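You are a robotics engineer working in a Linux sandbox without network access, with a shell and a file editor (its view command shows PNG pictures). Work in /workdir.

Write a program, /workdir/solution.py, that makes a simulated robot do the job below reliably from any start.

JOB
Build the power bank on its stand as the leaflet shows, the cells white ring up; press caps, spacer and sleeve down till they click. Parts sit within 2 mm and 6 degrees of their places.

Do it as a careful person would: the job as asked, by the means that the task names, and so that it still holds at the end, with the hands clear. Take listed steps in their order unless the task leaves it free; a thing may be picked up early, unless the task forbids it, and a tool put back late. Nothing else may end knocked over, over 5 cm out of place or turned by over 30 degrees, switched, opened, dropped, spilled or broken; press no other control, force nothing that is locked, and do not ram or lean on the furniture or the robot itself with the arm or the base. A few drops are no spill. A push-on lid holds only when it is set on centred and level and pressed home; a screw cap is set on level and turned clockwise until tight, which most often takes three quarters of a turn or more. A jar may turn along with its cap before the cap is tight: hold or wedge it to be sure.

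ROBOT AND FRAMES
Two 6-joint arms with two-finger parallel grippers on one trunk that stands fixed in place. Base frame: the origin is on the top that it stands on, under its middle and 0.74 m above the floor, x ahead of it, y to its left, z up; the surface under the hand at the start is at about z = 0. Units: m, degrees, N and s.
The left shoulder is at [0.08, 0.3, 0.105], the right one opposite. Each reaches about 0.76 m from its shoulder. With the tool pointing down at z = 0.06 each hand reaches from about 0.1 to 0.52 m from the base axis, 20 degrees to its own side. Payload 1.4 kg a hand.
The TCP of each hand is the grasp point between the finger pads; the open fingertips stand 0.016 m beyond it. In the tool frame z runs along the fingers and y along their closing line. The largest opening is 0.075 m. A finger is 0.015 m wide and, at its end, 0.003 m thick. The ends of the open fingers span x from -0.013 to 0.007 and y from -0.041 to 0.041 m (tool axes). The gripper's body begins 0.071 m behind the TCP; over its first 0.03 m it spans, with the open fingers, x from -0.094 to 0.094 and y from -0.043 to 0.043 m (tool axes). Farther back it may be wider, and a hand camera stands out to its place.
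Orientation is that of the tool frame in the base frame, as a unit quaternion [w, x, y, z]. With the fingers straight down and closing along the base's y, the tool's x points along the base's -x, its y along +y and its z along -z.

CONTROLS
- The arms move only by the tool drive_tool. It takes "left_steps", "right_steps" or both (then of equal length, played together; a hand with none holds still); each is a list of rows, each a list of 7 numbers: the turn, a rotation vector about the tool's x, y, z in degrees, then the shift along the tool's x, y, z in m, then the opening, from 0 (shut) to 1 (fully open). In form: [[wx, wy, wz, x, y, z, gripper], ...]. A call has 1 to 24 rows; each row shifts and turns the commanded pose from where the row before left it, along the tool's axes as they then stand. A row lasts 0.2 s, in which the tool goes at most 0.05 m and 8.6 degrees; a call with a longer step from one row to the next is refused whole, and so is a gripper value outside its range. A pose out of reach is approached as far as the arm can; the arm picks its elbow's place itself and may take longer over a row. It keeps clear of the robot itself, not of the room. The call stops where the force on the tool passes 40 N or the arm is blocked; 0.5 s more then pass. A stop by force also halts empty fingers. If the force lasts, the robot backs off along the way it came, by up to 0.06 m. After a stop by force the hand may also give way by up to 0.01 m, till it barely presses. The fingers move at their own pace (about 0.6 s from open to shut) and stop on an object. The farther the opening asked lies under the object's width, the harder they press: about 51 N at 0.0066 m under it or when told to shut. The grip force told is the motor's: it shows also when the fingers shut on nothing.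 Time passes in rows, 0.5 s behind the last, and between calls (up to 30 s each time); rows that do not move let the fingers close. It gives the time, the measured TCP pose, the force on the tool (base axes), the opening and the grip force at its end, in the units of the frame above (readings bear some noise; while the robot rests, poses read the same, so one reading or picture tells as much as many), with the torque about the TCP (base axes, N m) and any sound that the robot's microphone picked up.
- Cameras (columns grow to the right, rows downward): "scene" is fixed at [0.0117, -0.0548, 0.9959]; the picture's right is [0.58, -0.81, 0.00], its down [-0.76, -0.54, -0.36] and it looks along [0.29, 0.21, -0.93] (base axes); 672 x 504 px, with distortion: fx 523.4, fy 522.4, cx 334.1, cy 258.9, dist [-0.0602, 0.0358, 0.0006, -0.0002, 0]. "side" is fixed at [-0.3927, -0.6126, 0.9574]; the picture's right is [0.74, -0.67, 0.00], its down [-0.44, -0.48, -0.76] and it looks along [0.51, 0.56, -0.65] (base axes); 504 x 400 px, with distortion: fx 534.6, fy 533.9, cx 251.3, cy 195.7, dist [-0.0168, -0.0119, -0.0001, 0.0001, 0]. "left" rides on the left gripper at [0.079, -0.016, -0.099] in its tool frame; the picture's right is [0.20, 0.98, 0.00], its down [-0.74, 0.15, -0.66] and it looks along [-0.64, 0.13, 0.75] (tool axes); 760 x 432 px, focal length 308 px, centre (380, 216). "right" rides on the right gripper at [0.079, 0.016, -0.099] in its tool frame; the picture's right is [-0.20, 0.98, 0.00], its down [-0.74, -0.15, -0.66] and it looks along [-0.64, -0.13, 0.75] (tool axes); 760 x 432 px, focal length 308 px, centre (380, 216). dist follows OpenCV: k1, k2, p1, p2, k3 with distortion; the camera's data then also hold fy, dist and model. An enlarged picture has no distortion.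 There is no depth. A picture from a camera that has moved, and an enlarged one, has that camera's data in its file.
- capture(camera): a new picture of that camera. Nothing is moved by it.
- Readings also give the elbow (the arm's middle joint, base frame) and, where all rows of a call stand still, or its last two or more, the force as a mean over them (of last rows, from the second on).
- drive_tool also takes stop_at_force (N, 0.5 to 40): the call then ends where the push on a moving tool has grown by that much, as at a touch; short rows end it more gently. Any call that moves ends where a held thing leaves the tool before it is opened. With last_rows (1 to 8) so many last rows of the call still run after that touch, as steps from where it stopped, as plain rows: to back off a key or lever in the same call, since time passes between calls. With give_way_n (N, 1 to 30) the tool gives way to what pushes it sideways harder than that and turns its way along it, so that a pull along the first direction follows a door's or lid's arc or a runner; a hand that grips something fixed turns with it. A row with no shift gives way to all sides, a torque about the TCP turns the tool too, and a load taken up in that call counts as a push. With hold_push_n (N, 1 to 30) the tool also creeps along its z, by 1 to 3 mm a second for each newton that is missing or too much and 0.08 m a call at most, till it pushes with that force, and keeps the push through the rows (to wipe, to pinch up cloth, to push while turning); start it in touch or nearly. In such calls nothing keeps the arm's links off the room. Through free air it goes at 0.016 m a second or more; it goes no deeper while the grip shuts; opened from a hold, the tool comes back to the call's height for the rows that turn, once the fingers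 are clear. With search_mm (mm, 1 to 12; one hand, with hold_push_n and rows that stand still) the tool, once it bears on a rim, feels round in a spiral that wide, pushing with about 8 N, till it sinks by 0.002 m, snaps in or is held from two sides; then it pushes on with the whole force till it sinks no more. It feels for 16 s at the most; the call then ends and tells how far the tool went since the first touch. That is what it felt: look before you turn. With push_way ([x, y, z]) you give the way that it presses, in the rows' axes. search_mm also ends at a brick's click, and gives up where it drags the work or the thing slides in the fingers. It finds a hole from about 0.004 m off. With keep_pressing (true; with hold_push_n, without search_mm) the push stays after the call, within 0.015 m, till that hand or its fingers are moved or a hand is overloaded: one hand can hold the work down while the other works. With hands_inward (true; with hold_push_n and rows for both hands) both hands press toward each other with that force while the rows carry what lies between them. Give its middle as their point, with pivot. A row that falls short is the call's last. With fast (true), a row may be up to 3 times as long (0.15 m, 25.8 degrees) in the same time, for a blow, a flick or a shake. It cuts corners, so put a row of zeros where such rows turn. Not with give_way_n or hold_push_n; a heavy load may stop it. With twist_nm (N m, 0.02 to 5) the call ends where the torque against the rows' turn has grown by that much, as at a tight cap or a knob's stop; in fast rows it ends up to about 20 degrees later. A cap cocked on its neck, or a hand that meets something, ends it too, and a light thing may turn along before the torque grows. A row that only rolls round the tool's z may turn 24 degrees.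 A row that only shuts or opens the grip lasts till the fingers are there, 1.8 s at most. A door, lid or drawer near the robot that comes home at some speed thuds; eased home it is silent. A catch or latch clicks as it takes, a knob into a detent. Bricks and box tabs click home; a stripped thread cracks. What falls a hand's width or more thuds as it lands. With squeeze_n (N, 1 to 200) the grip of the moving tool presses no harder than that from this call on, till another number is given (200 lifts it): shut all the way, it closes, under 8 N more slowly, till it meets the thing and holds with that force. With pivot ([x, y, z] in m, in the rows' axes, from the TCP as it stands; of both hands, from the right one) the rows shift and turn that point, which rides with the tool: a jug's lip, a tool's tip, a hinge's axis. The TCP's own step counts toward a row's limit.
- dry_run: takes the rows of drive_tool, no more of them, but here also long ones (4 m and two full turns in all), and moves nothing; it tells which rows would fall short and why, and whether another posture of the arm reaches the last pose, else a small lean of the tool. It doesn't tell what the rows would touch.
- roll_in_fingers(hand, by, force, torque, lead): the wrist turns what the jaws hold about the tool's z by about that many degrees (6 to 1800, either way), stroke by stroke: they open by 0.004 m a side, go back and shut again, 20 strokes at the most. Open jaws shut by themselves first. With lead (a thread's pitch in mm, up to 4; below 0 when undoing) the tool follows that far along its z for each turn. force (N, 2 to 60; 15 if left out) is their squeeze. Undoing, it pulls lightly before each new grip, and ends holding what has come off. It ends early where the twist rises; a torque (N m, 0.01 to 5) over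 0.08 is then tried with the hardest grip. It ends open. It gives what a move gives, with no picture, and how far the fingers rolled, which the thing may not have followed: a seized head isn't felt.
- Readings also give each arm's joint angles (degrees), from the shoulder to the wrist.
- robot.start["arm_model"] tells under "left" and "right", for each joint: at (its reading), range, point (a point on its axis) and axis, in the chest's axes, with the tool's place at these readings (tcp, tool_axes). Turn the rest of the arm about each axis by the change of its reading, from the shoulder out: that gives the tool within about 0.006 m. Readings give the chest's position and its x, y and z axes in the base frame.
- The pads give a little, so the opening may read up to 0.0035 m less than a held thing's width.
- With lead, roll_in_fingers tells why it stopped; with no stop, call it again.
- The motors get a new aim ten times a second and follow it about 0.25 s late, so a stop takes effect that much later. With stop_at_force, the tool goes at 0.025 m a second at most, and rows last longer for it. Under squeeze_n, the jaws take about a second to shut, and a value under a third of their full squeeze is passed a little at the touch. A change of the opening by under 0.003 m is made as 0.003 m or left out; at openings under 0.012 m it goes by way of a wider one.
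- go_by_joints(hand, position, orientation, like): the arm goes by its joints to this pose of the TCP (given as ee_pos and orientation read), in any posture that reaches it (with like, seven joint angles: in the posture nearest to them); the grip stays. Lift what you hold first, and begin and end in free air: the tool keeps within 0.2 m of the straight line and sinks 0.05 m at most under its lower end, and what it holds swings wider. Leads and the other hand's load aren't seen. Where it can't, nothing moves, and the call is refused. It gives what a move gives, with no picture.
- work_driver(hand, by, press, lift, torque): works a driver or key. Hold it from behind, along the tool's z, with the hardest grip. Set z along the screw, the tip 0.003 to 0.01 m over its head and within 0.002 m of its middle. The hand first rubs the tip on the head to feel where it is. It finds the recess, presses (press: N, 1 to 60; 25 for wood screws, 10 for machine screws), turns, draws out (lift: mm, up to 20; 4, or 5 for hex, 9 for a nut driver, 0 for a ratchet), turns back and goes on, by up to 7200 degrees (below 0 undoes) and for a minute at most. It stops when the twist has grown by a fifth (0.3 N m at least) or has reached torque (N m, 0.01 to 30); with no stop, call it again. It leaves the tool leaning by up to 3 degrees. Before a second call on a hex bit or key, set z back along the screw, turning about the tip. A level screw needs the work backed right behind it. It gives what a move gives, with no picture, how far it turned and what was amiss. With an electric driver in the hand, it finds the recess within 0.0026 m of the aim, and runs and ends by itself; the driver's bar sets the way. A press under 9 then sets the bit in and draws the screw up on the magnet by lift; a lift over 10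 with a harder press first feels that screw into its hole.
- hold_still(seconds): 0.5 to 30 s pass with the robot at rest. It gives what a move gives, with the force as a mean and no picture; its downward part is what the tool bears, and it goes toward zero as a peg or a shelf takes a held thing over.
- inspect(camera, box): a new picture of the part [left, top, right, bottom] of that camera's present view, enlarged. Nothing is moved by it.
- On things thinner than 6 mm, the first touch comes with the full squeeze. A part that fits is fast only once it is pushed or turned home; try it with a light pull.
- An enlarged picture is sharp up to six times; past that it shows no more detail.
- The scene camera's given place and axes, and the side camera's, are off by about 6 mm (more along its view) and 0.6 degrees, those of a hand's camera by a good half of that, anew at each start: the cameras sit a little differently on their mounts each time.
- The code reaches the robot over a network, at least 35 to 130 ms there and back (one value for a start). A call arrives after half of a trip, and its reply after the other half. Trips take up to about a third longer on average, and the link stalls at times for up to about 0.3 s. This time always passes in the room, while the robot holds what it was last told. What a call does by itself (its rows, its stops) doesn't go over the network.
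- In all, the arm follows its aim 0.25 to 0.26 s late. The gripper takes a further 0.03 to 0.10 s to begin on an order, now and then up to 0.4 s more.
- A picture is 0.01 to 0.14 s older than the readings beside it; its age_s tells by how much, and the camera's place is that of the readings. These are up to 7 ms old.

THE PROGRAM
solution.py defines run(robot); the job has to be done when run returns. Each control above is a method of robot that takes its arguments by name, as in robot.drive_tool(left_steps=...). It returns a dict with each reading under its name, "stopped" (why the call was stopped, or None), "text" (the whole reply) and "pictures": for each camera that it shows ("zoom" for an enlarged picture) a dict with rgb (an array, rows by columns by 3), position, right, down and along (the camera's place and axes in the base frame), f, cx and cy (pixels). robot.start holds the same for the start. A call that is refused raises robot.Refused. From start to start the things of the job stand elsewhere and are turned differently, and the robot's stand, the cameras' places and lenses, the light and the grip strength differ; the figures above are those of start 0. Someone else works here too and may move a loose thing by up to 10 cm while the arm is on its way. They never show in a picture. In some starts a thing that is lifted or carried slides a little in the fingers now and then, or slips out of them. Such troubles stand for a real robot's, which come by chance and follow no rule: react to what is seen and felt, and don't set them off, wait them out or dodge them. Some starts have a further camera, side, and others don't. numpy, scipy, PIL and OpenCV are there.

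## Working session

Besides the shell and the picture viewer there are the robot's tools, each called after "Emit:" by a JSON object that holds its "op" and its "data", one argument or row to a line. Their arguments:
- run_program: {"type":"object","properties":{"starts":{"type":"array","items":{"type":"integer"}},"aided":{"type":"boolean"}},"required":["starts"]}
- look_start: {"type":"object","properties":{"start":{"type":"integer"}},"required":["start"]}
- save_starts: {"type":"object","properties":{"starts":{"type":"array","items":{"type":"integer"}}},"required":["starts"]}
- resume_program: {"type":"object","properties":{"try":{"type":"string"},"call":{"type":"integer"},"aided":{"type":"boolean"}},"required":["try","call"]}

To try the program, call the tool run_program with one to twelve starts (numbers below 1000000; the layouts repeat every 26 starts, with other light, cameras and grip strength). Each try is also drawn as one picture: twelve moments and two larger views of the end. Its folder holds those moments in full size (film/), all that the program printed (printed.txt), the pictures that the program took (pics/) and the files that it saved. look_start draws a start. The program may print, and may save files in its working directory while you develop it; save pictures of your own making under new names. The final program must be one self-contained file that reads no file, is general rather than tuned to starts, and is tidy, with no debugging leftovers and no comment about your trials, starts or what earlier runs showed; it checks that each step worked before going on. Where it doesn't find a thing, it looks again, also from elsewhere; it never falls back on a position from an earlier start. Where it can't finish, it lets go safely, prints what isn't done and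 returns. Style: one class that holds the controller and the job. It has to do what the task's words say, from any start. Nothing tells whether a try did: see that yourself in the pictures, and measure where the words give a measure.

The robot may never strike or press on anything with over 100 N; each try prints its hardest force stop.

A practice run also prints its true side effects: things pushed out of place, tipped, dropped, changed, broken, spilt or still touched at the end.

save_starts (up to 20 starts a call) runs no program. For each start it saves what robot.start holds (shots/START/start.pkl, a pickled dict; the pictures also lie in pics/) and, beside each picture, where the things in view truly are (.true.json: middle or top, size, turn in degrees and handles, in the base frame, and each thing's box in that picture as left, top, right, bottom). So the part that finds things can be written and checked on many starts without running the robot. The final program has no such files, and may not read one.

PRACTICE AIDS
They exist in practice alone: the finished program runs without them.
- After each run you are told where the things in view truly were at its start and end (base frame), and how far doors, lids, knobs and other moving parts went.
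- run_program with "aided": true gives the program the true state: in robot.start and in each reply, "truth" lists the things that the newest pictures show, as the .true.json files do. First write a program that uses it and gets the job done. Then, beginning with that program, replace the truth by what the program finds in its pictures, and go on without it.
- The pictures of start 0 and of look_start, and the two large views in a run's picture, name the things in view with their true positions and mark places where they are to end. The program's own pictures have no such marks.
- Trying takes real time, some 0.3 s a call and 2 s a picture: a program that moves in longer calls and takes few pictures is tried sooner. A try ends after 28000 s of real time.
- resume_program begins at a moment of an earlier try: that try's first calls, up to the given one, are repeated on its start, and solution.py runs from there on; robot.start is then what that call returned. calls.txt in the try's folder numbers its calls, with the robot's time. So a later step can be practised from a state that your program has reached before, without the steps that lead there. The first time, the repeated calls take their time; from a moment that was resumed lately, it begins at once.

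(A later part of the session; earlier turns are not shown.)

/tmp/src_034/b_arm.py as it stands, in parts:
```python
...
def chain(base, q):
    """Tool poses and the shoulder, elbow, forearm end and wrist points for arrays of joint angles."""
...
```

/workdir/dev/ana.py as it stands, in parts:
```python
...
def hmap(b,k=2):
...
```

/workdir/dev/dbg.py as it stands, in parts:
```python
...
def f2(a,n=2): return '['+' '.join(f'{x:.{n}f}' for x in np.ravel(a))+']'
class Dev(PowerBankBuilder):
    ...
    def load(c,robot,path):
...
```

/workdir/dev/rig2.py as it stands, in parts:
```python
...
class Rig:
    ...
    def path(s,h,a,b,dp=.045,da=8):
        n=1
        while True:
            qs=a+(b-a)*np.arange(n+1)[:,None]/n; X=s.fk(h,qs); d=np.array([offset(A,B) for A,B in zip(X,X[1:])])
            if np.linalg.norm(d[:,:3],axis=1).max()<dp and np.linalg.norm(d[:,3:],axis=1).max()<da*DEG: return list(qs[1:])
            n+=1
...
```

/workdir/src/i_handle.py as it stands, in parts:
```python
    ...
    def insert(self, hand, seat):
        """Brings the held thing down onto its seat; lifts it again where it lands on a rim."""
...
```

Emit:
{"op": "run_program", "data": {
  "starts": [4,9,17,5],
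  "aided": true
}}

```text
start 4: the program ran to its end; ended at 718 s after 450 calls; force stops 0; side effects: none; picture: runs/036_start4/film.png
truly, at the start (base frame, m): steel assembly stand middle [0.28, 0.231, 0.009], turned -18.0 degrees; copper contact plate middle [0.242, 0.439, 0.015], turned -113.0 degrees; purple round cell middle [0.317, -0.061, 0.033], turned 24.0 degrees; purple round cell middle [0.257, 0.129, 0.033], turned -9.0 degrees; purple round cell middle [0.16, 0.179, 0.033], turned -43.0 degrees; purple round cell middle [0.447, -0.128, 0.033], turned 123.0 degrees; purple round cell middle [0.083, 0.127, 0.033], turned 55.0 degrees; red cell bridge middle [0.294, 0.418, 0.013], turned -113.0 degrees; green charger board middle [0.345, 0.396, 0.018], turned -113.0 degrees; black foot cap middle [0.19, 0.461, 0.018], turned -113.0 degrees; white cell spacer middle [0.438, 0.386, 0.011], turned 79.0 degrees; blue metal sleeve middle [0.439, 0.014, 0.015], turned -88.0 degrees; grey top cap middle [0.165, 0.04, 0.004], turned -46.0 degrees; orange dust cap middle [0.183, 0.124, 0.005], turned 48.0 degrees; orange dust cap middle [0.469, 0.245, 0.005], turned 119.0 degrees; teal phone back middle [0.324, -0.29, 0.031], turned -90.0 degrees
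truly, at the end (base frame, m): steel assembly stand middle [0.28, 0.231, 0.009], turned -18.0 degrees; copper contact plate middle [0.28, 0.232, 0.021], turned 162.0 degrees; purple round cell middle [0.26, 0.238, 0.055], turned 69.0 degrees; purple round cell middle [0.3, 0.225, 0.055], turned -25.0 degrees; purple round cell middle [0.28, 0.232, 0.055], turned -62.0 degrees; purple round cell middle [0.24, 0.244, 0.055], turned 78.0 degrees; purple round cell middle [0.32, 0.219, 0.055], turned 41.0 degrees; red cell bridge middle [0.28, 0.232, 0.087], turned 162.0 degrees; green charger board middle [0.28, 0.232, 0.095], turned 163.0 degrees; black foot cap middle [0.28, 0.231, 0.019], turned 162.0 degrees; white cell spacer middle [0.28, 0.231, 0.032], turned -18.0 degrees; blue metal sleeve middle [0.28, 0.231, 0.062], turned -18.0 degrees; grey top cap middle [0.28, 0.231, 0.105], turned -18.0 degrees; orange dust cap middle [0.255, 0.239, 0.108], turned -18.0 degrees; orange dust cap middle [0.305, 0.224, 0.108], turned 162.0 degrees; long parts board middle [0.268, 0.428, 0.007], turned -113.0 degrees
sleeve: the left arm was stopped: stopped in row 21 (left hand): the arm was blocked; the commanded pose is now the measured one
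sleeve: the left arm was stopped: stopped in row 5 (left hand): the arm was blocked; the commanded pose is now the measured one
sleeve: the left arm was stopped: stopped in row 4 (left hand): the arm was blocked (forearm on something outside); the commanded pose is now the measured one
sleeve: the left arm was stopped: stopped in row 3 (left hand): the arm was blocked; the commanded pose is now the measured one

start 9: the program ran to its end; ended at 970 s after 570 calls; force stops 0; side effects: none; picture: runs/036_start9/film.png
truly, at the start (base frame, m): steel assembly stand middle [0.172, 0.127, 0.009], turned -121.0 degrees; copper contact plate middle [0.31, 0.319, 0.015], turned -95.0 degrees; purple round cell middle [0.274, 0.178, 0.033], turned 35.0 degrees; purple round cell middle [0.123, -0.041, 0.033], turned 92.0 degrees; purple round cell middle [0.258, -0.184, 0.033], turned 173.0 degrees; purple round cell middle [0.444, -0.098, 0.033], turned 151.0 degrees; purple round cell middle [0.278, -0.11, 0.033], turned -120.0 degrees; red cell bridge middle [0.149, 0.386, 0.008], turned 14.0 degrees; green charger board middle [0.422, 0.31, 0.018], turned -95.0 degrees; black foot cap middle [0.255, 0.324, 0.018], turned -95.0 degrees; white cell spacer middle [0.367, 0.149, 0.011], turned -124.0 degrees; blue metal sleeve middle [0.428, 0.021, 0.015], turned 91.0 degrees; grey top cap middle [0.249, -0.042, 0.004], turned 3.0 degrees; orange dust cap middle [0.126, -0.117, 0.005], turned 121.0 degrees; orange dust cap middle [0.372, -0.208, 0.005], turned 31.0 degrees; long parts board middle [0.338, 0.317, 0.007], turned -95.0 degrees
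truly, at the end (base frame, m): steel assembly stand middle [0.172, 0.127, 0.009], turned -121.0 degrees; copper contact plate middle [0.172, 0.127, 0.021], turned 58.0 degrees; purple round cell middle [0.151, 0.091, 0.055], turned -86.0 degrees; purple round cell middle [0.161, 0.109, 0.055], turned -40.0 degrees; purple round cell middle [0.183, 0.145, 0.055], turned 110.0 degrees; purple round cell middle [0.172, 0.127, 0.055], turned 76.0 degrees; red cell bridge middle [0.172, 0.127, 0.087], turned 59.0 degrees; green charger board middle [0.172, 0.127, 0.095], turned -121.0 degrees; black foot cap middle [0.172, 0.127, 0.019], turned -121.0 degrees; white cell spacer middle [0.172, 0.127, 0.032], turned -121.0 degrees; blue metal sleeve middle [0.172, 0.127, 0.062], turned -121.0 degrees; grey top cap middle [0.172, 0.127, 0.105], turned 59.0 degrees; orange dust cap middle [0.185, 0.149, 0.108], turned -121.0 degrees; orange dust cap middle [0.159, 0.105, 0.108], turned 59.0 degrees; long parts board middle [0.338, 0.317, 0.007], turned -95.0 degrees; teal phone back middle [0.324, -0.39, 0.031], turned -90.0 degrees
top cap: the top cap does not go in
dust cap: the right arm was stopped: out of reach

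start 17: the program ran to its end; ended at 1009 s after 606 calls; force stops 0; side effects: none; picture: runs/036_start17/film.png
truly, at the start (base frame, m): steel assembly stand middle [0.316, 0.056, 0.009], turned -85.0 degrees; copper contact plate middle [0.292, 0.254, 0.015], turned -80.0 degrees; purple round cell middle [0.364, -0.271, 0.033], turned 102.0 degrees; purple round cell middle [0.215, -0.145, 0.033], turned 77.0 degrees; purple round cell middle [0.173, -0.006, 0.033], turned -48.0 degrees; purple round cell middle [0.204, -0.066, 0.033], turned 178.0 degrees; purple round cell middle [0.471, -0.191, 0.033], turned -58.0 degrees; red cell bridge middle [0.431, 0.077, 0.008], turned 57.0 degrees; green charger board middle [0.402, 0.275, 0.018], turned -80.0 degrees; black foot cap middle [0.237, 0.244, 0.018], turned -80.0 degrees; white cell spacer middle [0.109, -0.146, 0.011], turned 47.0 degrees; blue metal sleeve middle [0.428, -0.094, 0.015], turned -85.0 degrees; grey top cap middle [0.083, 0.078, 0.004], turned 81.0 degrees; orange dust cap middle [0.132, -0.053, 0.005], turned -57.0 degrees; orange dust cap middle [0.206, 0.057, 0.005], turned -15.0 degrees; long parts board middle [0.319, 0.259, 0.007], turned -80.0 degrees
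truly, at the end (base frame, m): steel assembly stand middle [0.316, 0.056, 0.009], turned -85.0 degrees; copper contact plate middle [0.316, 0.056, 0.021], turned 96.0 degrees; purple round cell middle [0.312, 0.098, 0.055], turned -147.0 degrees; purple round cell middle [0.32, 0.015, 0.055], turned -121.0 degrees; purple round cell middle [0.318, 0.035, 0.055], turned 152.0 degrees; purple round cell middle [0.314, 0.077, 0.055], turned 6.0 degrees; red cell bridge middle [0.316, 0.057, 0.087], turned 96.0 degrees; green charger board middle [0.316, 0.056, 0.095], turned -84.0 degrees; black foot cap middle [0.316, 0.056, 0.019], turned 95.0 degrees; white cell spacer middle [0.316, 0.056, 0.032], turned 96.0 degrees; blue metal sleeve middle [0.316, 0.056, 0.062], turned -85.0 degrees; grey top cap middle [0.316, 0.056, 0.105], turned 95.0 degrees; orange dust cap middle [0.319, 0.03, 0.108], turned -84.0 degrees; orange dust cap middle [0.314, 0.082, 0.108], turned -85.0 degrees; long parts board middle [0.319, 0.259, 0.007], turned -80.0 degrees; teal phone back middle [0.324, -0.49, 0.031], turned -90.0 degrees
top cap: the top cap does not go in
top cap: the right arm was stopped: out of reach

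start 5: the program ran to its end; ended at 834 s after 477 calls; force stops 0; side effects: none; picture: runs/036_start5/film.png
truly, at the start (base frame, m): steel assembly stand middle [0.318, 0.335, 0.009], turned -91.0 degrees; copper contact plate middle [0.286, 0.569, 0.015], turned -87.0 degrees; purple round cell middle [0.171, 0.199, 0.033], turned -99.0 degrees; purple round cell middle [0.305, 0.218, 0.033], turned 109.0 degrees; purple round cell middle [0.231, 0.149, 0.033], turned 70.0 degrees; purple round cell middle [0.312, 0.041, 0.033], turned 33.0 degrees; purple round cell middle [0.438, 0.341, 0.033], turned -170.0 degrees; red cell bridge middle [0.097, 0.527, 0.008], turned 76.0 degrees; green charger board middle [0.397, 0.576, 0.018], turned -87.0 degrees; black foot cap middle [0.23, 0.566, 0.018], turned -87.0 degrees; white cell spacer middle [0.158, 0.018, 0.011], turned -1.0 degrees; blue metal sleeve middle [0.474, 0.081, 0.015], turned 163.0 degrees; grey top cap middle [0.167, 0.395, 0.004], turned 63.0 degrees; orange dust cap middle [0.239, 0.377, 0.005], turned -22.0 degrees; orange dust cap middle [0.123, 0.267, 0.005], turned 173.0 degrees; teal phone back middle [0.324, -0.19, 0.031], turned -90.0 degrees
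truly, at the end (base frame, m): steel assembly stand middle [0.318, 0.335, 0.009], turned -91.0 degrees; copper contact plate middle [0.318, 0.335, 0.021], turned -91.0 degrees; purple round cell middle [0.319, 0.378, 0.055], turned 155.0 degrees; purple round cell middle [0.318, 0.314, 0.055], turned 19.0 degrees; purple round cell middle [0.317, 0.293, 0.055], turned -21.0 degrees; purple round cell middle [0.318, 0.335, 0.055], turned -57.0 degrees; purple round cell middle [0.318, 0.356, 0.055], turned 99.0 degrees; red cell bridge middle [0.318, 0.336, 0.087], turned 89.0 degrees; green charger board middle [0.318, 0.336, 0.095], turned -91.0 degrees; black foot cap middle [0.318, 0.335, 0.019], turned -91.0 degrees; white cell spacer middle [0.318, 0.335, 0.032], turned 88.0 degrees; blue metal sleeve middle [0.318, 0.335, 0.062], turned -92.0 degrees; grey top cap middle [0.318, 0.335, 0.105], turned -91.0 degrees; orange dust cap middle [0.319, 0.361, 0.108], turned 88.0 degrees; orange dust cap middle [0.123, 0.267, 0.005], turned 173.0 degrees; black cell holder middle [0.354, 0.155, 0.008], turned -90.0 degrees
sleeve: the sleeve sits badly in the fingers
sleeve: the sleeve sits badly in the fingers
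dust cap: the left arm was stopped: out of reach
dust cap: the left arm was stopped: out of reach
dust cap: the left arm was stopped: out of reach
dust cap: the left arm was stopped: out of reach
dust cap: the left arm was stopped: out of reach
dust cap: the left arm was stopped: out of reach
dust cap: the left arm was stopped: out of reach
dust cap: the left arm was stopped: out of reach
the dust cap could not be fitted
```

```bash
cd /workdir; cat dev/lg.sh; for s in 4 9 17 5; do echo == $s; grep -E "TROUBLE|PLAN|HOOK|LOST|turning|label" runs/036_start$s/log.txt | cut -c1-150 | grep -vE "PLAN (cell|plate|foot|board|bridge|spacer)"; done
```

```text
#!/bin/bash
# lg.sh run [from] [to] : condensed log
awk -v a=${2:-0} -v b=${3:-99999} '{if($1+0>0)n=$1} n>=a&&n<=b' runs/$1/log.txt | grep -vE " (kept|scene) f|TEXT stops so far: [0-9]*, the hardest at [0-9]* N$" | grep -vE "${X:-   mv|allow a|route|observe|lowered|adopt|fingers}" | cut -c1-${W:-130}
== 4
279 label [np.float64(0.97), np.float64(0.81)]
279 HOOK 0 0 1 20 6.71 541.52
291 TROUBLE the left arm was stopped: stopped in row 21 (left hand): the arm was blocked; the commanded pose is now the measured one
293 TROUBLE the left arm was stopped: stopped in row 5 (left hand): the arm was blocked; the commanded pose is now the measured one
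295 TROUBLE the left arm was stopped: stopped in row 4 (left hand): the arm was blocked (forearm on something outside); the commanded pose is now the 
297 TROUBLE the left arm was stopped: stopped in row 3 (left hand): the arm was blocked; the commanded pose is now the measured one
305 PLAN sleeve [135 528 -0] left lean 10 z 62 cost 0.4 seat 0/-1
340 PLAN top cap [176 38 -0] left lean 0 z 20 cost 0.0 seat 0/-1
375 PLAN dust cap [191 124 0] left lean 0 z 21 cost 0.1 seat 26/-1
406 PLAN dust cap [472 257 0] left lean 30 z 21 cost 4.1 seat -26/-1
== 9
308 label [np.float64(0.91), np.float64(0.79)]
308 HOOK 1 0 1 4 16.88 528.94
318 turning [359 93 15] 6.84
327 label [np.float64(0.88), np.float64(0.72)]
327 HOOK 0 0 1 39 4.95 14.66
344 PLAN sleeve [255 69 0] left lean 10 z 48 cost 0.4 seat 0/-1
372 PLAN top cap [245 -39 0] left lean 0 z 20 cost 0.2 seat 0/-1
423 TROUBLE the top cap does not go in
431 PLAN top cap [243 -39 0] left lean 0 z 20 cost 0.4 seat 0/1
469 PLAN dust cap [124 -116 0] left lean 0 z 21 cost 1.1 seat 26/1
501 PLAN dust cap [372 -203 -0] right lean 10 z 21 cost 2.1 seat -26/1
515 TROUBLE the right arm was stopped: out of reach
523 PLAN dust cap [369 -203 0] right lean 20 z 21 cost 4.3 seat -26/1
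== 17
351 label [np.float64(0.99), np.float64(0.81)]
351 HOOK 0 1 1 21 5.56 539.98
369 PLAN sleeve [169 -17 0] left lean 10 z 48 cost 0.5 seat 0/-1
399 PLAN top cap [79 76 1] left lean 20 z 20 cost 1.7 seat 0/-1
473 TROUBLE the top cap does not go in
480 PLAN top cap [76 74 1] right lean 10 z 20 cost 4.0 seat 0/1
485 TROUBLE the right arm was stopped: out of reach
486 PLAN top cap [75 75 1] left lean 20 z 20 cost 6.7 seat 0/-1
529 PLAN dust cap [124 -58 -0] right lean 10 z 21 cost 0.9 seat -26/1
571 PLAN dust cap [202 51 -0] left lean 10 z 21 cost 1.5 seat 26/-1
== 5
282 label [np.float64(0.96), np.float64(0.81)]
282 HOOK 1 1 0 7 17.69 27.72
295 turning [230 27 15] 5.54
306 label [np.float64(0.9), np.float64(0.73)]
306 HOOK 0 0 0 23 2.22 14.29
323 PLAN sleeve [113 69 -0] left lean 0 z 48 cost 0.4 seat 0/1
337 TROUBLE the sleeve sits badly in the fingers
345 PLAN sleeve [113 68 0] left lean 0 z 48 cost 0.4 seat 0/-1
358 TROUBLE the sleeve sits badly in the fingers
366 PLAN sleeve [113 69 0] left lean 20 z 48 cost 2.2 seat 0/1
395 PLAN top cap [162 398 0] left lean -20 z 20 cost 5.1 seat 0/-1
429 PLAN dust cap [234 379 -0] left lean -20 z 21 cost 1.7 seat 26/-1
467 PLAN dust cap [120 268 0] left lean -30 z 21 cost 94.2 seat -26/-1
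468 TROUBLE the left arm was stopped: out of reach
469 PLAN dust cap [120 268 0] left lean -30 z 21 cost 98.2 seat -26/-1
471 TROUBLE the left arm was stopped: out of reach
471 PLAN dust cap [120 268 0] left lean -30 z 21 cost 102.2 seat -26/-1
472 TROUBLE the left arm was stopped: out of reach
472 PLAN dust cap [120 268 0] left lean -30 z 21 cost 106.2 seat -26/-1
473 TROUBLE the left arm was stopped: out of reach
473 PLAN dust cap [120 268 0] left lean -30 z 21 cost 110.2 seat -26/-1
474 TROUBLE the left arm was stopped: out of reach
474 PLAN dust cap [120 268 0] left lean -30 z 21 cost 114.2 seat -26/-1
475 TROUBLE the left arm was stopped: out of reach
475 PLAN dust cap [120 268 0] left lean -30 z 21 cost 118.2 seat -26/-1
476 TROUBLE the left arm was stopped: out of reach
476 PLAN dust cap [120 268 0] left lean -30 z 21 cost 122.2 seat -26/-1
477 TROUBLE the left arm was stopped: out of reach
```

View /workdir/runs/036_start4/film.png

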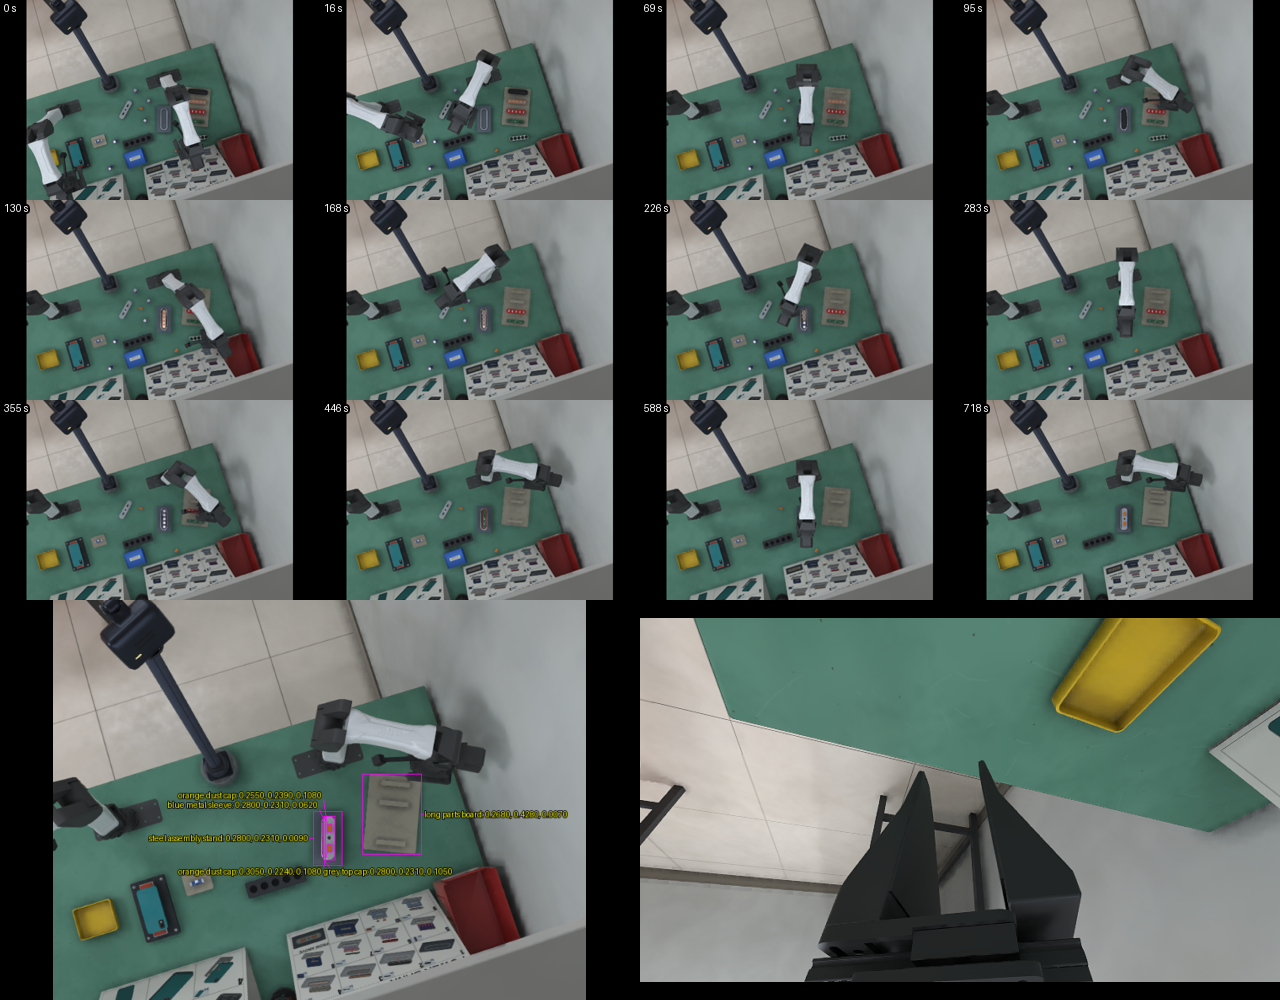

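```bash
cd /workdir; X="allow a|adopt" W=210 dev/lg.sh 036_start4 284 306
```

```text
284 observe sleeve left f527 OK m0.94 s0.88 [-3.5 0.0 -1.0 -0.3 0.4 -0.0]
285    mv l 14 t459 d [3.8 4.3 -0.8 -6.7 -2.2 4.2] miss [-0.08 -0.34 0.06 -0.24 0.18 0.05] F [-2.0 2.5 0.6]
285 hooked [0.14 2.57 -1.21 -0.38 -0.07 -0.30]
286    mv l 16 t463 d [3.3 -1.4 -6.9 6.1 -2.2 3.7] miss [0.16 0.21 0.28 -0.33 -0.50 0.18] F [-1.6 0.9 -0.4]
287 width sleeve 1.10
288    mv l 5 t466 d [-0.0 -1.8 -2.2 4.0 0.0 -0.0] miss [0.00 0.40 0.32 -0.13 0.10 0.00] F [0.1 -0.1 -2.2]
289 observe sleeve left f307 OK m0.75 s0.70 [-0.9 0.2 -2.0 -0.0 -0.9 -0.1]
289 observe sleeve left f307 OK m0.86 s0.70 [-1.1 0.2 -2.3 -0.1 -0.0 -0.1]
289 route left 0.0 [-58 10 -3 74 -0 18 74 -0 18]
   TEXT the left forearm leant on something, up to 27 N | stopped in row 21 (left hand): the arm was blocked; the commanded pose is now the measured one
291    mv l 49 t477 d [129.3 -27.0 8.3 56.5 -43.0 -32.2] miss [-10.44 -0.07 -1.65 -0.16 2.11 1.37] F [0.5 -0.8 -0.5]
291 TROUBLE the left arm was stopped: stopped in row 21 (left hand): the arm was blocked; the commanded pose is now the measured one
292 route left 0.0 [64 -0 16 74 -0 18 74 -0 18]
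   TEXT the left forearm leant on something, up to 28 N | stopped in row 5 (left hand): the arm was blocked; the commanded pose is now the measured one
293    mv l 5 t479 d [10.5 0.1 1.7 0.2 -2.1 -1.5] miss [-8.54 -0.57 -0.85 1.34 0.21 0.37] F [-0.9 -0.2 -1.2]
293 TROUBLE the left arm was stopped: stopped in row 5 (left hand): the arm was blocked; the commanded pose is now the measured one
294 route left 0.0 [66 -1 17 74 -0 18 74 -0 18]
   TEXT the left forearm leant on something, up to 25 N | stopped in row 4 (left hand): the arm was blocked (forearm on something outside); the commanded pose is now the measured one
295    mv l 4 t482 d [8.6 0.6 0.9 -1.3 -0.2 -0.5] miss [-7.54 -0.87 -0.25 1.64 -0.49 -0.33] F [0.5 -0.1 -0.2]
295 TROUBLE the left arm was stopped: stopped in row 4 (left hand): the arm was blocked (forearm on something outside); the commanded pose is now the measured one
296 route left 0.0 [67 -1 18 74 -0 18 74 -0 18]
   TEXT the left forearm leant on something, up to 32 N | stopped in row 3 (left hand): the arm was blocked; the commanded pose is now the measured one
297    mv l 3 t484 d [7.6 0.9 0.3 -1.7 0.6 0.3] miss [-6.54 -1.07 -0.05 2.54 0.61 -0.23] F [1.2 -0.1 0.1]
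297 TROUBLE the left arm was stopped: stopped in row 3 (left hand): the arm was blocked; the commanded pose is now the measured one
298 route left 0.0 [68 -1 18 74 -0 18 74 -0 18]
   TEXT the left forearm leant on something, up to 28 N
299    mv l 3 t486 d [6.6 1.1 0.1 -2.5 -0.5 0.3] miss [-5.24 -1.07 0.05 2.94 -0.59 0.37] F [4.2 -4.7 -0.2]
300 observe sleeve left f423 OK m0.96 s0.70 [0.0 -0.0 -0.3 0.1 -0.1 0.0]
   TEXT the left forearm leant on something, up to 29 N
301    mv l 8 t489 d [5.3 1.6 3.2 -6.6 0.5 -0.3] miss [-4.09 -2.13 -0.42 2.35 0.77 0.09] F [4.8 -5.1 1.7]
   TEXT the left forearm leant on something, up to 33 N | hardest press of base, trunk or arm so far: 33 N
302    mv l 14 t492 d [4.1 2.6 2.9 -5.3 -0.8 -0.1] miss [-3.99 -3.12 -0.72 0.63 -0.33 -0.01] F [5.1 -6.1 2.6]
   TEXT the left forearm leant on something, up to 33 N | hardest press of base, trunk or arm so far: 33 N
   TEXT the left forearm leant on something, up to 32 N | hardest press of base, trunk or arm so far: 33 N
304    mv l 8 t495 d [0.0 -0.4 -8.8 9.3 0.0 0.0] miss [0.50 0.23 1.02 2.94 0.40 -0.10] F [-1.8 -3.5 -1.1]
305 observe sleeve left f307 OK m0.92 s0.64 [13.6 -1.1 -0.1 0.7 -0.6 -5.5]
305 PLAN sleeve [135 528 -0] left lean 10 z 62 cost 0.4 seat 0/-1
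305 route left 0.0 [71 -2 15 68 -7 18 68 -7 18]
   TEXT the left forearm leant on something, up to 10 N | hardest press of base, trunk or arm so far: 33 N
306    mv l 4 t497 d [-3.2 -5.0 2.6 -9.0 -2.5 -1.1] miss [0.67 -0.25 0.25 -1.97 -0.03 -0.20] F [0.1 2.0 1.0]
```

```bash
cd /workdir; cat dev/ana.py dev/mk.py dev/mock.py | head -150
```

```text
from dbg import *
def compare(b,s,show=True):
    T=[t for t in truth(s%26) if t['name'] in KIND]; A=[];B=[];N=[]
    for t in b.found():
        X=b.pose(t); c=apply(X,(t.shape.low+t.shape.high)/2)
        C=[u for u in T if KIND[u['name']]==t.kind]
        if not C: continue
        u=min(C,key=lambda u:np.linalg.norm(c-u['centre'])); A.append(c);B.append(u['centre']);N.append((t.kind,((yaw_of(X)/DEG-u['yaw']+90)%180-90)*(t.kind!='cell')))
    A=np.array(A);B=np.array(B); ok=np.linalg.norm(A-B,axis=1)<.05
    a=A[:,0]+1j*A[:,1]; c=B[:,0]+1j*B[:,1]; r=np.sum((c[ok]-c[ok].mean())*np.conj(a[ok]-a[ok].mean())); r/=abs(r)
    e=((a-a[ok].mean())*r+c[ok].mean()-c)*1e3
    print(s,'shift',f2((A-B)[ok].mean(0)*1e3,0),'rot %.1f'%(np.angle(r)/DEG),'rms %.1f'%np.sqrt(np.mean(abs(e[ok])**2)),'bad',[(n[0],round(abs(x)),round(n[1]+np.angle(r)/DEG*(n[0]!='cell'))) for n,x in zip(N,e) if abs(x)>4 or abs(n[1]+np.angle(r)/DEG*(n[0]!='cell'))>3],'missing',[t.kind for t in b.things if t.pose is None])
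def hmap(b,k=2):
    F=distance_field(b.heights); h=(F<=0.001).sum(-1)
    im=cv2.applyColorMap(np.clip(h*12,0,255).astype(np.uint8),cv2.COLORMAP_JET); im[h==0]=0
    im=cv2.resize(im,None,fx=k,fy=k,interpolation=0)
    for t in b.found():
        p=(apply(b.pose(t),t.shape.corners)[:,:2]-BENCH[0])/GRID*k
        cv2.polylines(im,[cv2.convexHull(p[:,::-1].astype(np.int32))],True,(255,255,255),1)
    return im[::-1,::-1].copy()
"""mk.py RUN [from-part] : redo the survey from saved views with the present code, then mock the build"""
from mock import *
def resurvey(run):
    d='/workdir/runs/'+run; b=Dev.load(None,sorted(glob.glob(d+'/state_search*.pkl'),key=os.path.getmtime)[0]); V=b.views; b.search(V)
    for v in V: b.carve(v)
    b.views=None; b.__class__=Mock; b.robot=Fake(b); return b
def skip(b,upto):
    for p in PARTS.values():
        if p.kind==upto: break
        for t,seat in zip([t for t in b.things if t.kind==p.kind],p.seats): b.restart(t,b.stand,seat,spread(*[.3]*6)); t.seat=seat
if __name__=='__main__':
    for run in sys.argv[2:]:
        LOG('==',run); b=resurvey(run); skip(b,sys.argv[1])
        try: b.install(PARTS[sys.argv[1]]) if sys.argv[1]=='sleeve' else b.build()
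        except Trouble as e: print(e)
from ana import *
import dbg
dbg._log[0]=open('/tmp/mock.log','w')
import inspect
exec(inspect.getsource(inverse).replace('def inverse','def inverse2').replace('0.98','0.9999'))
class Fake:
    Refused=KeyError
    def __init__(s,b):
        s.b=b; s.n=0; s.r=dict(b.reading); s.cmd={h.name:forward(h.base,h.aim) for h in b.hands}; s.q={h.name:h.read.copy() for h in b.hands}
    def go_by_joints(s,**kw): return dict(s.r,text='')
    def drive_tool(s,**kw):
        s.n+=1
        for h in BASES:
            rows=kw.get(h+'_steps',[]); assert len(rows)<=24
            for r in rows:
                assert np.linalg.norm(r[:3])<=8.6 and np.linalg.norm(r[3:6])<=.05 and 0<=r[6]<=1,r
                s.cmd[h]=nudge(s.cmd[h],np.r_[r[3:6],np.array(r[:3])*DEG]); c=inverse2(BASES[h],s.cmd[h])
                if not slack(c)>-1.5*DEG: LOG('OUT OF REACH',f2(c/DEG)); s.r['text']='out of reach'; s.cmd[h]=forward(BASES[h],s.q[h]); return dict(s.r)
                s.q[h]=np.clip(s.q[h],c-FRICTION,c+FRICTION); s.r['clock']+=.2
                s.r[h+'_width']=r[6]*.075 if r[6] else getattr(s.b,'expected',0)
            q=s.q[h]/DEG*SIGNS[h]+[0,0,90,0,90,0]; s.r[h+'_joint angles']=list(np.insert(q,2,0).round(1))
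        s.r['text']=''; s.r['stopped']=None; return dict(s.r)
class Mock(Dev):
    def photograph(s,camera,things=()): s.robot.n+=1; return Record(camera=camera)
    def read_label(s,v,t): pass
    def study_fingers(s,h): pass
    def press(s,hand): s.clicks+=1
    def observe(s,view,thing,least=.6,moves=None): s.expect(view.camera,thing,s.relative(view.camera,thing)[0],.2,.2,.2,.2,.2,.2); return True
    def carve(s,v): pass
    def pick(s,hand,thing,*a,**k): s.expected=thing.part.width; return super().pick(hand,thing,*a,**k)
    def snap(s,t): pass
def mock(path):
    b=Mock.load(None,path); b.robot=Fake(b); return b
```

```bash
cd /workdir; export OMP_NUM_THREADS=1; cat > /tmp/a.py <<'E'
import sys; sys.path.insert(0,'/workdir/dev')
from ana import *
ims=[]
for s in (4,5,9,17):
    b=Dev.load(None,f'/workdir/runs/036_start{s}/state_survey.pkl'); ims.append(hmap(b,2))
    y=COLUMNS[...,1]; bare=b.heights==0
    print(s,'wall',y[:,bare.sum(0)>10].max(), [round(y[i][bare[i]].max(),3) if bare[i].any() else None for i in range(10,110,10)])
cv2.imwrite('v/a.png',np.vstack([np.hstack(ims[:2]),np.hstack(ims[2:])]))
b=Dev.load(None,f'/workdir/runs/036_start4/state_board1.pkl'); h=b.hands[0]
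import pickle
f=open('/workdir/runs/036_start4/moves.pkl','rb')
while 1:
    try: m=pickle.load(f)
    except EOFError: break
    if 290<m['n']<303:
        X,J=chain(h.base,m['r1']+h.error[0]); print(m['n'],f2(m['r1']/DEG,0),f2(J[1:]*1e3,0),f2(X[:3,3]*1e3,0))
E
python3 /tmp/a.py; ls runs/036_start4/film
```

```text
4 wall 0.6400000000000011 [np.float64(0.622), np.float64(0.622), np.float64(0.628), np.float64(0.628), np.float64(0.634), np.float64(0.634), np.float64(0.64), np.float64(0.64), np.float64(0.64), np.float64(0.484)]
5 wall 0.7360000000000012 [np.float64(0.736), np.float64(0.736), np.float64(0.736), np.float64(0.736), np.float64(0.736), np.float64(0.736), np.float64(0.736), np.float64(0.736), np.float64(0.736), np.float64(0.574)]
9 wall 0.544000000000001 [np.float64(0.532), np.float64(0.202), np.float64(0.52), np.float64(0.538), np.float64(0.544), np.float64(0.538), np.float64(0.538), np.float64(0.544), np.float64(0.544), np.float64(0.388)]
17 wall 0.43000000000000094 [np.float64(0.436), np.float64(0.394), np.float64(0.25), np.float64(0.43), np.float64(0.43), np.float64(0.424), np.float64(0.424), np.float64(0.418), np.float64(0.418), np.float64(0.418)]
291 [64 -0 16 72 4 24] [67 317 369 166 549 359 167 552 285] [135 528 118]
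293 [66 -1 17 73 2 23] [66 315 369 157 550 358 157 551 284] [130 519 117]
295 [67 -1 18 74 1 23] [65 314 369 152 550 357 152 550 283] [127 515 116]
297 [68 -1 18 74 2 23] [64 313 369 147 551 357 147 550 283] [119 513 117]
299 [69 -1 18 75 1 23] [64 313 369 141 553 356 141 551 282] [116 511 117]
301 [70 -2 21 71 3 23] [63 311 369 135 552 346 136 552 272] [110 518 106]
302 [70 -2 23 66 2 23] [63 309 369 134 549 339 135 553 265] [115 527 96]
00_0s.png
01_16s.png
02_69s.png
03_95s.png
04_130s.png
05_168s.png
06_226s.png
07_283s.png
08_355s.png
09_446s.png
10_588s.png
11_718s.png
```

View /workdir/v/a.png

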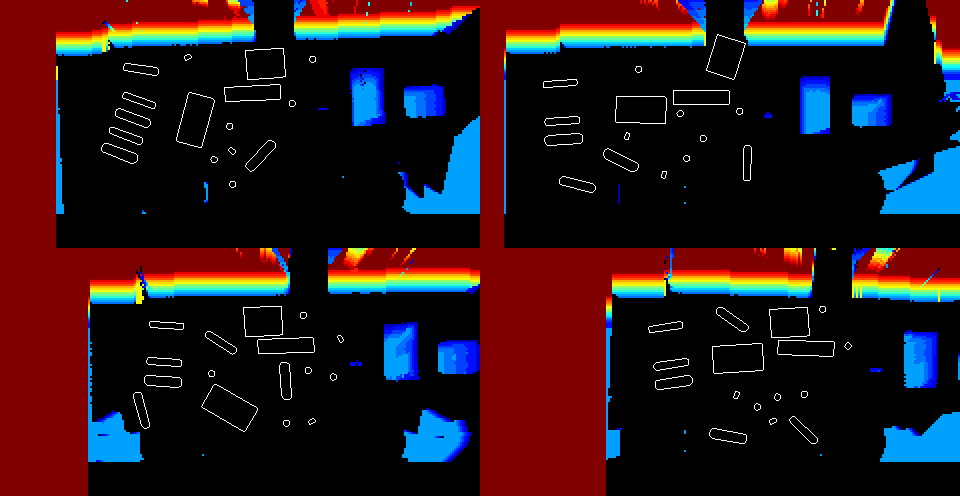

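```bash
cd /workdir; ls shots/4/pics shots/30/pics; python3 - <<'E'
import cv2,numpy as np,glob
fs=['runs/036_start4/film/09_446s.png']+sorted(glob.glob('shots/4/pics/*.png'))
ims=[cv2.resize(cv2.imread(f),(600,420)) for f in fs if 'right' not in f][:4]
while len(ims)<4: ims.append(ims[0]*0)
cv2.imwrite('v/a.png',np.vstack([np.hstack(ims[:2]),np.hstack(ims[2:])]))
E
```

```text
shots/30/pics:
000_left.json
000_left.png
000_left.true.json
000_right.json
000_right.png
000_right.true.json
000_scene.json
000_scene.png
000_scene.true.json
000_side.json
000_side.png
000_side.true.json

shots/4/pics:
000_left.json
000_left.png
000_left.true.json
000_right.json
000_right.png
000_right.true.json
000_scene.json
000_scene.png
000_scene.true.json
000_side.json
000_side.png
000_side.true.json
```

View /workdir/v/a.png

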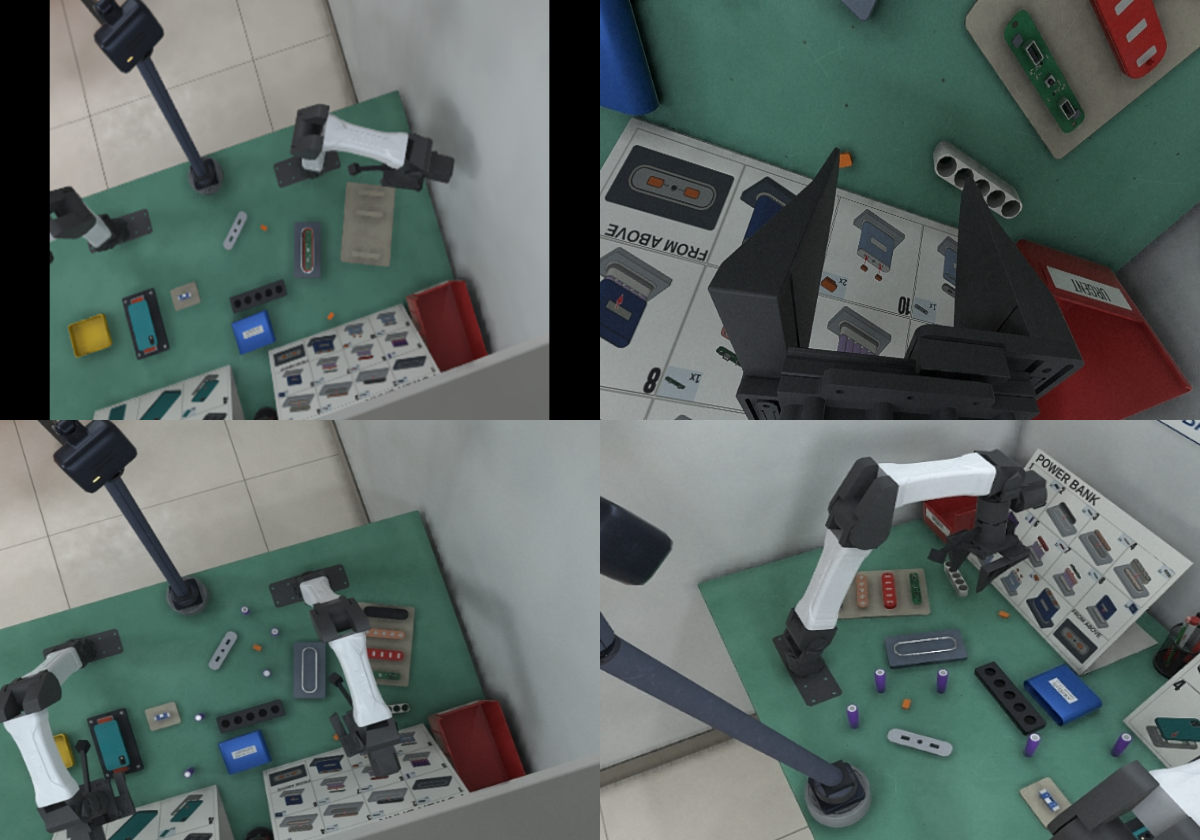

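```bash
cd /workdir; X="allow a|adopt|route|   mv|observe (stand|sleeve)" W=150 dev/lg.sh 036_start9 380 470 | head -120
```

```text
380 lowered [0.31 1.04 -0.12 -0.26 -0.05 -0.14]
381 width top cap 28.80
385 observe top cap left f490 OK m0.89 s0.82 [0.1 -0.0 -0.0 -0.1 -0.1 0.0]
385 observe top cap left f490 OK m0.89 s0.82 [0.1 -0.0 -0.0 -0.2 -0.1 0.0]
388 observe top cap left f423 OK m0.97 s0.82 [0.0 0.0 -0.1 -0.1 0.0 -0.1]
388 align top cap [1.90 -1.34 -0.00 -0.05 -0.11 -0.15] 2.40
390 observe top cap left f423 OK m0.99 s0.82 [-0.1 -0.1 0.1 -0.1 0.1 0.0]
390 align top cap [0.11 -0.33 -0.00 -0.25 0.07 -0.08] 0.41
391 misfit top cap [1.0 -0.4 2.8 -0.5 0.2 -0.1] F [2.6]
392 misfit top cap [1.4 0.1 2.7 -0.8 0.5 -0.1] F [5.4]
393 misfit top cap [1.4 0.2 3.0 -1.2 0.8 -0.1] F [8.5]
394 observe top cap left f428 OK m0.98 s0.82 [0.0 0.0 -0.0 -0.1 -0.1 -0.0]
394 misfit top cap [0.8 0.5 2.8 -1.4 1.0 0.0] F [8.5]
397 observe top cap left f490 OK m0.89 s0.82 [-0.0 -0.0 0.1 -0.0 -0.1 0.0]
397 observe top cap left f490 OK m0.89 s0.82 [-0.0 -0.0 0.1 -0.1 -0.1 0.0]
400 observe top cap left f423 OK m0.98 s0.82 [-0.0 -0.1 0.0 -0.1 0.2 0.0]
400 align top cap [-0.09 0.42 0.00 0.08 0.09 0.38] 0.74
402 observe top cap left f423 OK m0.99 s0.82 [-0.0 -0.0 0.0 -0.0 0.0 -0.0]
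402 align top cap [0.74 -0.05 0.00 -0.04 -0.13 0.18] 0.77
404 observe top cap left f423 OK m0.99 s0.82 [-0.0 -0.1 0.1 -0.0 0.0 0.0]
404 align top cap [0.37 0.27 0.00 0.00 -0.06 0.01] 0.47
405 misfit top cap [0.8 0.0 2.9 -0.3 -0.1 -0.1] F [3.7]
406 misfit top cap [1.2 -0.1 2.7 -0.9 0.4 -0.2] F [6.3]
407 misfit top cap [1.2 -0.1 2.6 -1.1 0.6 -0.1] F [9.2]
408 observe top cap left f427 OK m0.98 s0.82 [0.0 -0.0 0.0 -0.0 -0.0 -0.0]
408 misfit top cap [0.7 0.4 2.8 -1.1 0.7 -0.1] F [9.2]
411 observe top cap left f490 OK m0.88 s0.82 [0.0 0.0 -0.0 -0.0 -0.2 -0.0]
411 observe top cap left f490 OK m0.88 s0.82 [0.0 0.0 0.0 -0.1 -0.2 -0.0]
414 observe top cap left f423 OK m0.98 s0.82 [-0.0 -0.0 0.0 -0.0 0.2 0.0]
414 align top cap [-1.09 0.43 0.00 -0.09 -0.11 0.15] 1.23
416 observe top cap left f423 OK m0.98 s0.82 [-0.0 -0.0 0.0 -0.0 -0.0 -0.0]
416 align top cap [0.72 -0.67 0.00 0.04 0.08 -0.55] 1.34
418 observe top cap left f423 OK m0.98 s0.82 [-0.0 -0.0 0.0 -0.0 0.0 -0.0]
418 align top cap [-0.11 -0.29 0.00 0.08 0.10 -0.35] 0.59
419 misfit top cap [0.7 -0.3 3.4 -0.1 -0.0 -0.4] F [2.8]
420 misfit top cap [0.8 -0.4 3.1 -0.6 0.5 -0.4] F [5.6]
421 misfit top cap [0.8 -0.4 3.0 -0.7 0.6 -0.3] F [8.2]
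422 observe top cap left f429 OK m0.98 s0.82 [0.0 -0.0 -0.0 -0.0 -0.3 0.0]
422 misfit top cap [0.0 0.2 3.0 -0.7 0.5 -0.0] F [8.2]
423 TROUBLE the top cap does not go in
426 observe top cap left f489 OK m0.97 s0.82 [0.1 -0.0 -0.2 0.0 -0.1 -0.0]
431 observe top cap left f307 OK m0.97 s1.00 [0.5 0.3 2.5 -0.3 -0.1 0.1]
431 PLAN top cap [243 -39 0] left lean 0 z 20 cost 0.4 seat 0/1
433 observe top cap left f307 OK m0.98 s1.00 [1.7 0.9 -0.1 0.0 0.1 0.3]
435 observe top cap left f514 OK m0.99 s1.00 [-0.8 -0.7 -1.0 0.1 0.3 -0.0]
436 lowered [0.61 -0.87 -1.99 0.11 -0.19 0.01]
437 lowered [1.49 -0.24 0.39 -0.29 -0.07 0.01]
438 width top cap 28.80
441 observe top cap left f495 OK m0.79 s0.83 [-1.4 -0.0 0.1 0.2 0.1 -0.2]
441 observe top cap left f495 OK m0.79 s0.83 [-1.4 -0.0 0.1 0.3 0.1 -0.1]
444 observe top cap left f430 OK m0.88 s0.83 [0.0 0.1 -0.0 0.2 -0.2 0.0]
444 observe top cap left f430 OK m0.87 s0.83 [0.0 0.1 -0.1 0.2 -0.3 0.0]
444 align top cap [1.25 -1.96 -0.00 0.41 -0.83 -0.21] 2.47
446 observe top cap left f432 OK m0.89 s0.83 [-0.0 -0.0 0.1 -0.0 0.1 0.1]
446 observe top cap left f432 OK m0.89 s0.83 [-0.0 -0.0 0.1 -0.0 0.2 0.1]
446 align top cap [-0.47 1.51 -0.00 1.20 -0.42 0.05] 1.62
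448 observe top cap left f430 OK m0.90 s0.83 [0.0 0.0 0.0 0.0 -0.0 0.0]
448 observe top cap left f430 OK m0.90 s0.83 [0.0 0.0 -0.0 0.0 -0.1 0.0]
448 align top cap [-0.36 0.33 0.00 1.02 -0.44 0.07] 0.52
449 misfit top cap [-0.6 0.8 2.7 1.5 -0.3 0.1] F [0.8]
450 misfit top cap [-0.9 1.1 2.2 2.0 -0.5 -0.0] F [2.1]
451 misfit top cap [-0.8 0.2 2.0 3.0 -0.8 -0.0] F [5.1]
452 misfit top cap [-0.9 0.8 1.3 3.2 -0.8 -0.1] F [7.0]
453 observe top cap left f430 OK m0.91 s0.83 [0.1 0.0 0.3 -0.2 0.7 -0.0]
453 misfit top cap [-0.7 0.2 2.0 2.9 -0.3 -0.0] F [7.0]
456 observe top cap left f485 OK m0.94 s0.96 [-0.1 0.2 0.9 -0.0 -0.0 0.1]
456 misfit top cap [-0.0 0.2 1.9 -0.0 -0.0 0.1] F []
459 observe top cap left f467 OK m0.91 s0.72 [-0.2 0.1 0.1 -0.0 -0.1 0.0]
460 lowered [0.96 0.32 -0.29 0.01 0.14 0.37]
462 press 4.00 6.50 127.20
463 press 8.00 8.90 126.80
464 press 12.00 12.40 127.01
465 press 16.00 16.20 126.40
   TEXT heard: snap
466 press 20.00 17.10 125.09
469 fitted top cap True 1
   TRUE top cap [-0.0 0.0 105.0] [0.101, 0.109] yaw 0.0 tilt 0
SNAP topcap1 469
469 PLAN dust cap [124 -116 0] left lean 0 z 21 cost 1.1 seat 26/1
```

```bash
cd /workdir; X="allow a|adopt|observe" W=330 dev/lg.sh 036_start9 512 515;  X="allow a|adopt|observe" W=330 dev/lg.sh 036_start17 481 485; X="allow a|adopt|observe" W=330 dev/lg.sh 036_start5 467 468
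```

```text
512    mv r 18 t885 d [49.9 19.2 -55.3 36.1 -3.5 21.3] miss [-0.02 -0.39 0.88 -0.79 0.12 -0.43] F [-1.5 -3.9 -1.5]
514 route right 0.0 [68 33 -38 84 45 -58 84 45 -58]
   TEXT right hand out of reach, approached as far as the arm can: row 8 (row 8: the arm would meet the other arm; short by 0.006 m and 0.0 degrees)
515    mv r 8 t888 d [16.6 11.9 -20.8 1.3 -3.0 16.8] miss [-0.35 0.25 -1.03 1.10 0.03 -0.62] F [-0.5 -3.3 -1.6]
515 TROUBLE the right arm was stopped: out of reach
481    mv l 22 t801 d [81.3 9.5 -34.7 39.7 7.6 -17.7] miss [0.30 0.48 -0.04 -0.24 -0.40 0.50] F [-1.0 -0.8 -1.1]
481 route right -0.6 [-62 -9 13 89 21 -8 89 22 -2]
483    mv r 32 t809 d [150.9 31.0 -15.0 -27.5 0.2 13.0] miss [0.81 0.08 -0.14 0.04 1.07 1.17] F [-0.2 -0.1 0.6]
   TEXT right hand out of reach, approached as far as the arm can: row 3 (row 3: the arm would meet the robot's body; short by 0.009 m and 0.0 degrees)
485    mv r 6 t810 d [-0.4 2.0 5.6 -7.4 -0.9 -1.8] miss [0.38 -1.36 -4.74 5.84 0.55 1.75] F [-0.4 -0.1 1.5]
485 TROUBLE the right arm was stopped: out of reach
467 fitted dust cap True 1
   TRUE dust cap [-26.0 0.5 108.0] [0.104, 0.113] yaw -1.0 tilt 0
SNAP dustcap1 467
467 PLAN dust cap [120 268 0] left lean -30 z 21 cost 94.2 seat -26/-1
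467 route left 0.0 [-9 -3 16 -14 -3 45 -14 -3 45]
   TEXT left hand out of reach, approached as far as the arm can: row 15 (row 15: the arm would meet the robot's body; short by 0.012 m and 5.0 degrees)
468    mv l 19 t824 d [-5.3 0.2 28.8 -1.7 -25.8 -88.5] miss [0.47 -3.05 -9.45 -6.17 8.33 16.26] F [5.1 -4.1 21.4]
468 TROUBLE the left arm was stopped: out of reach
```

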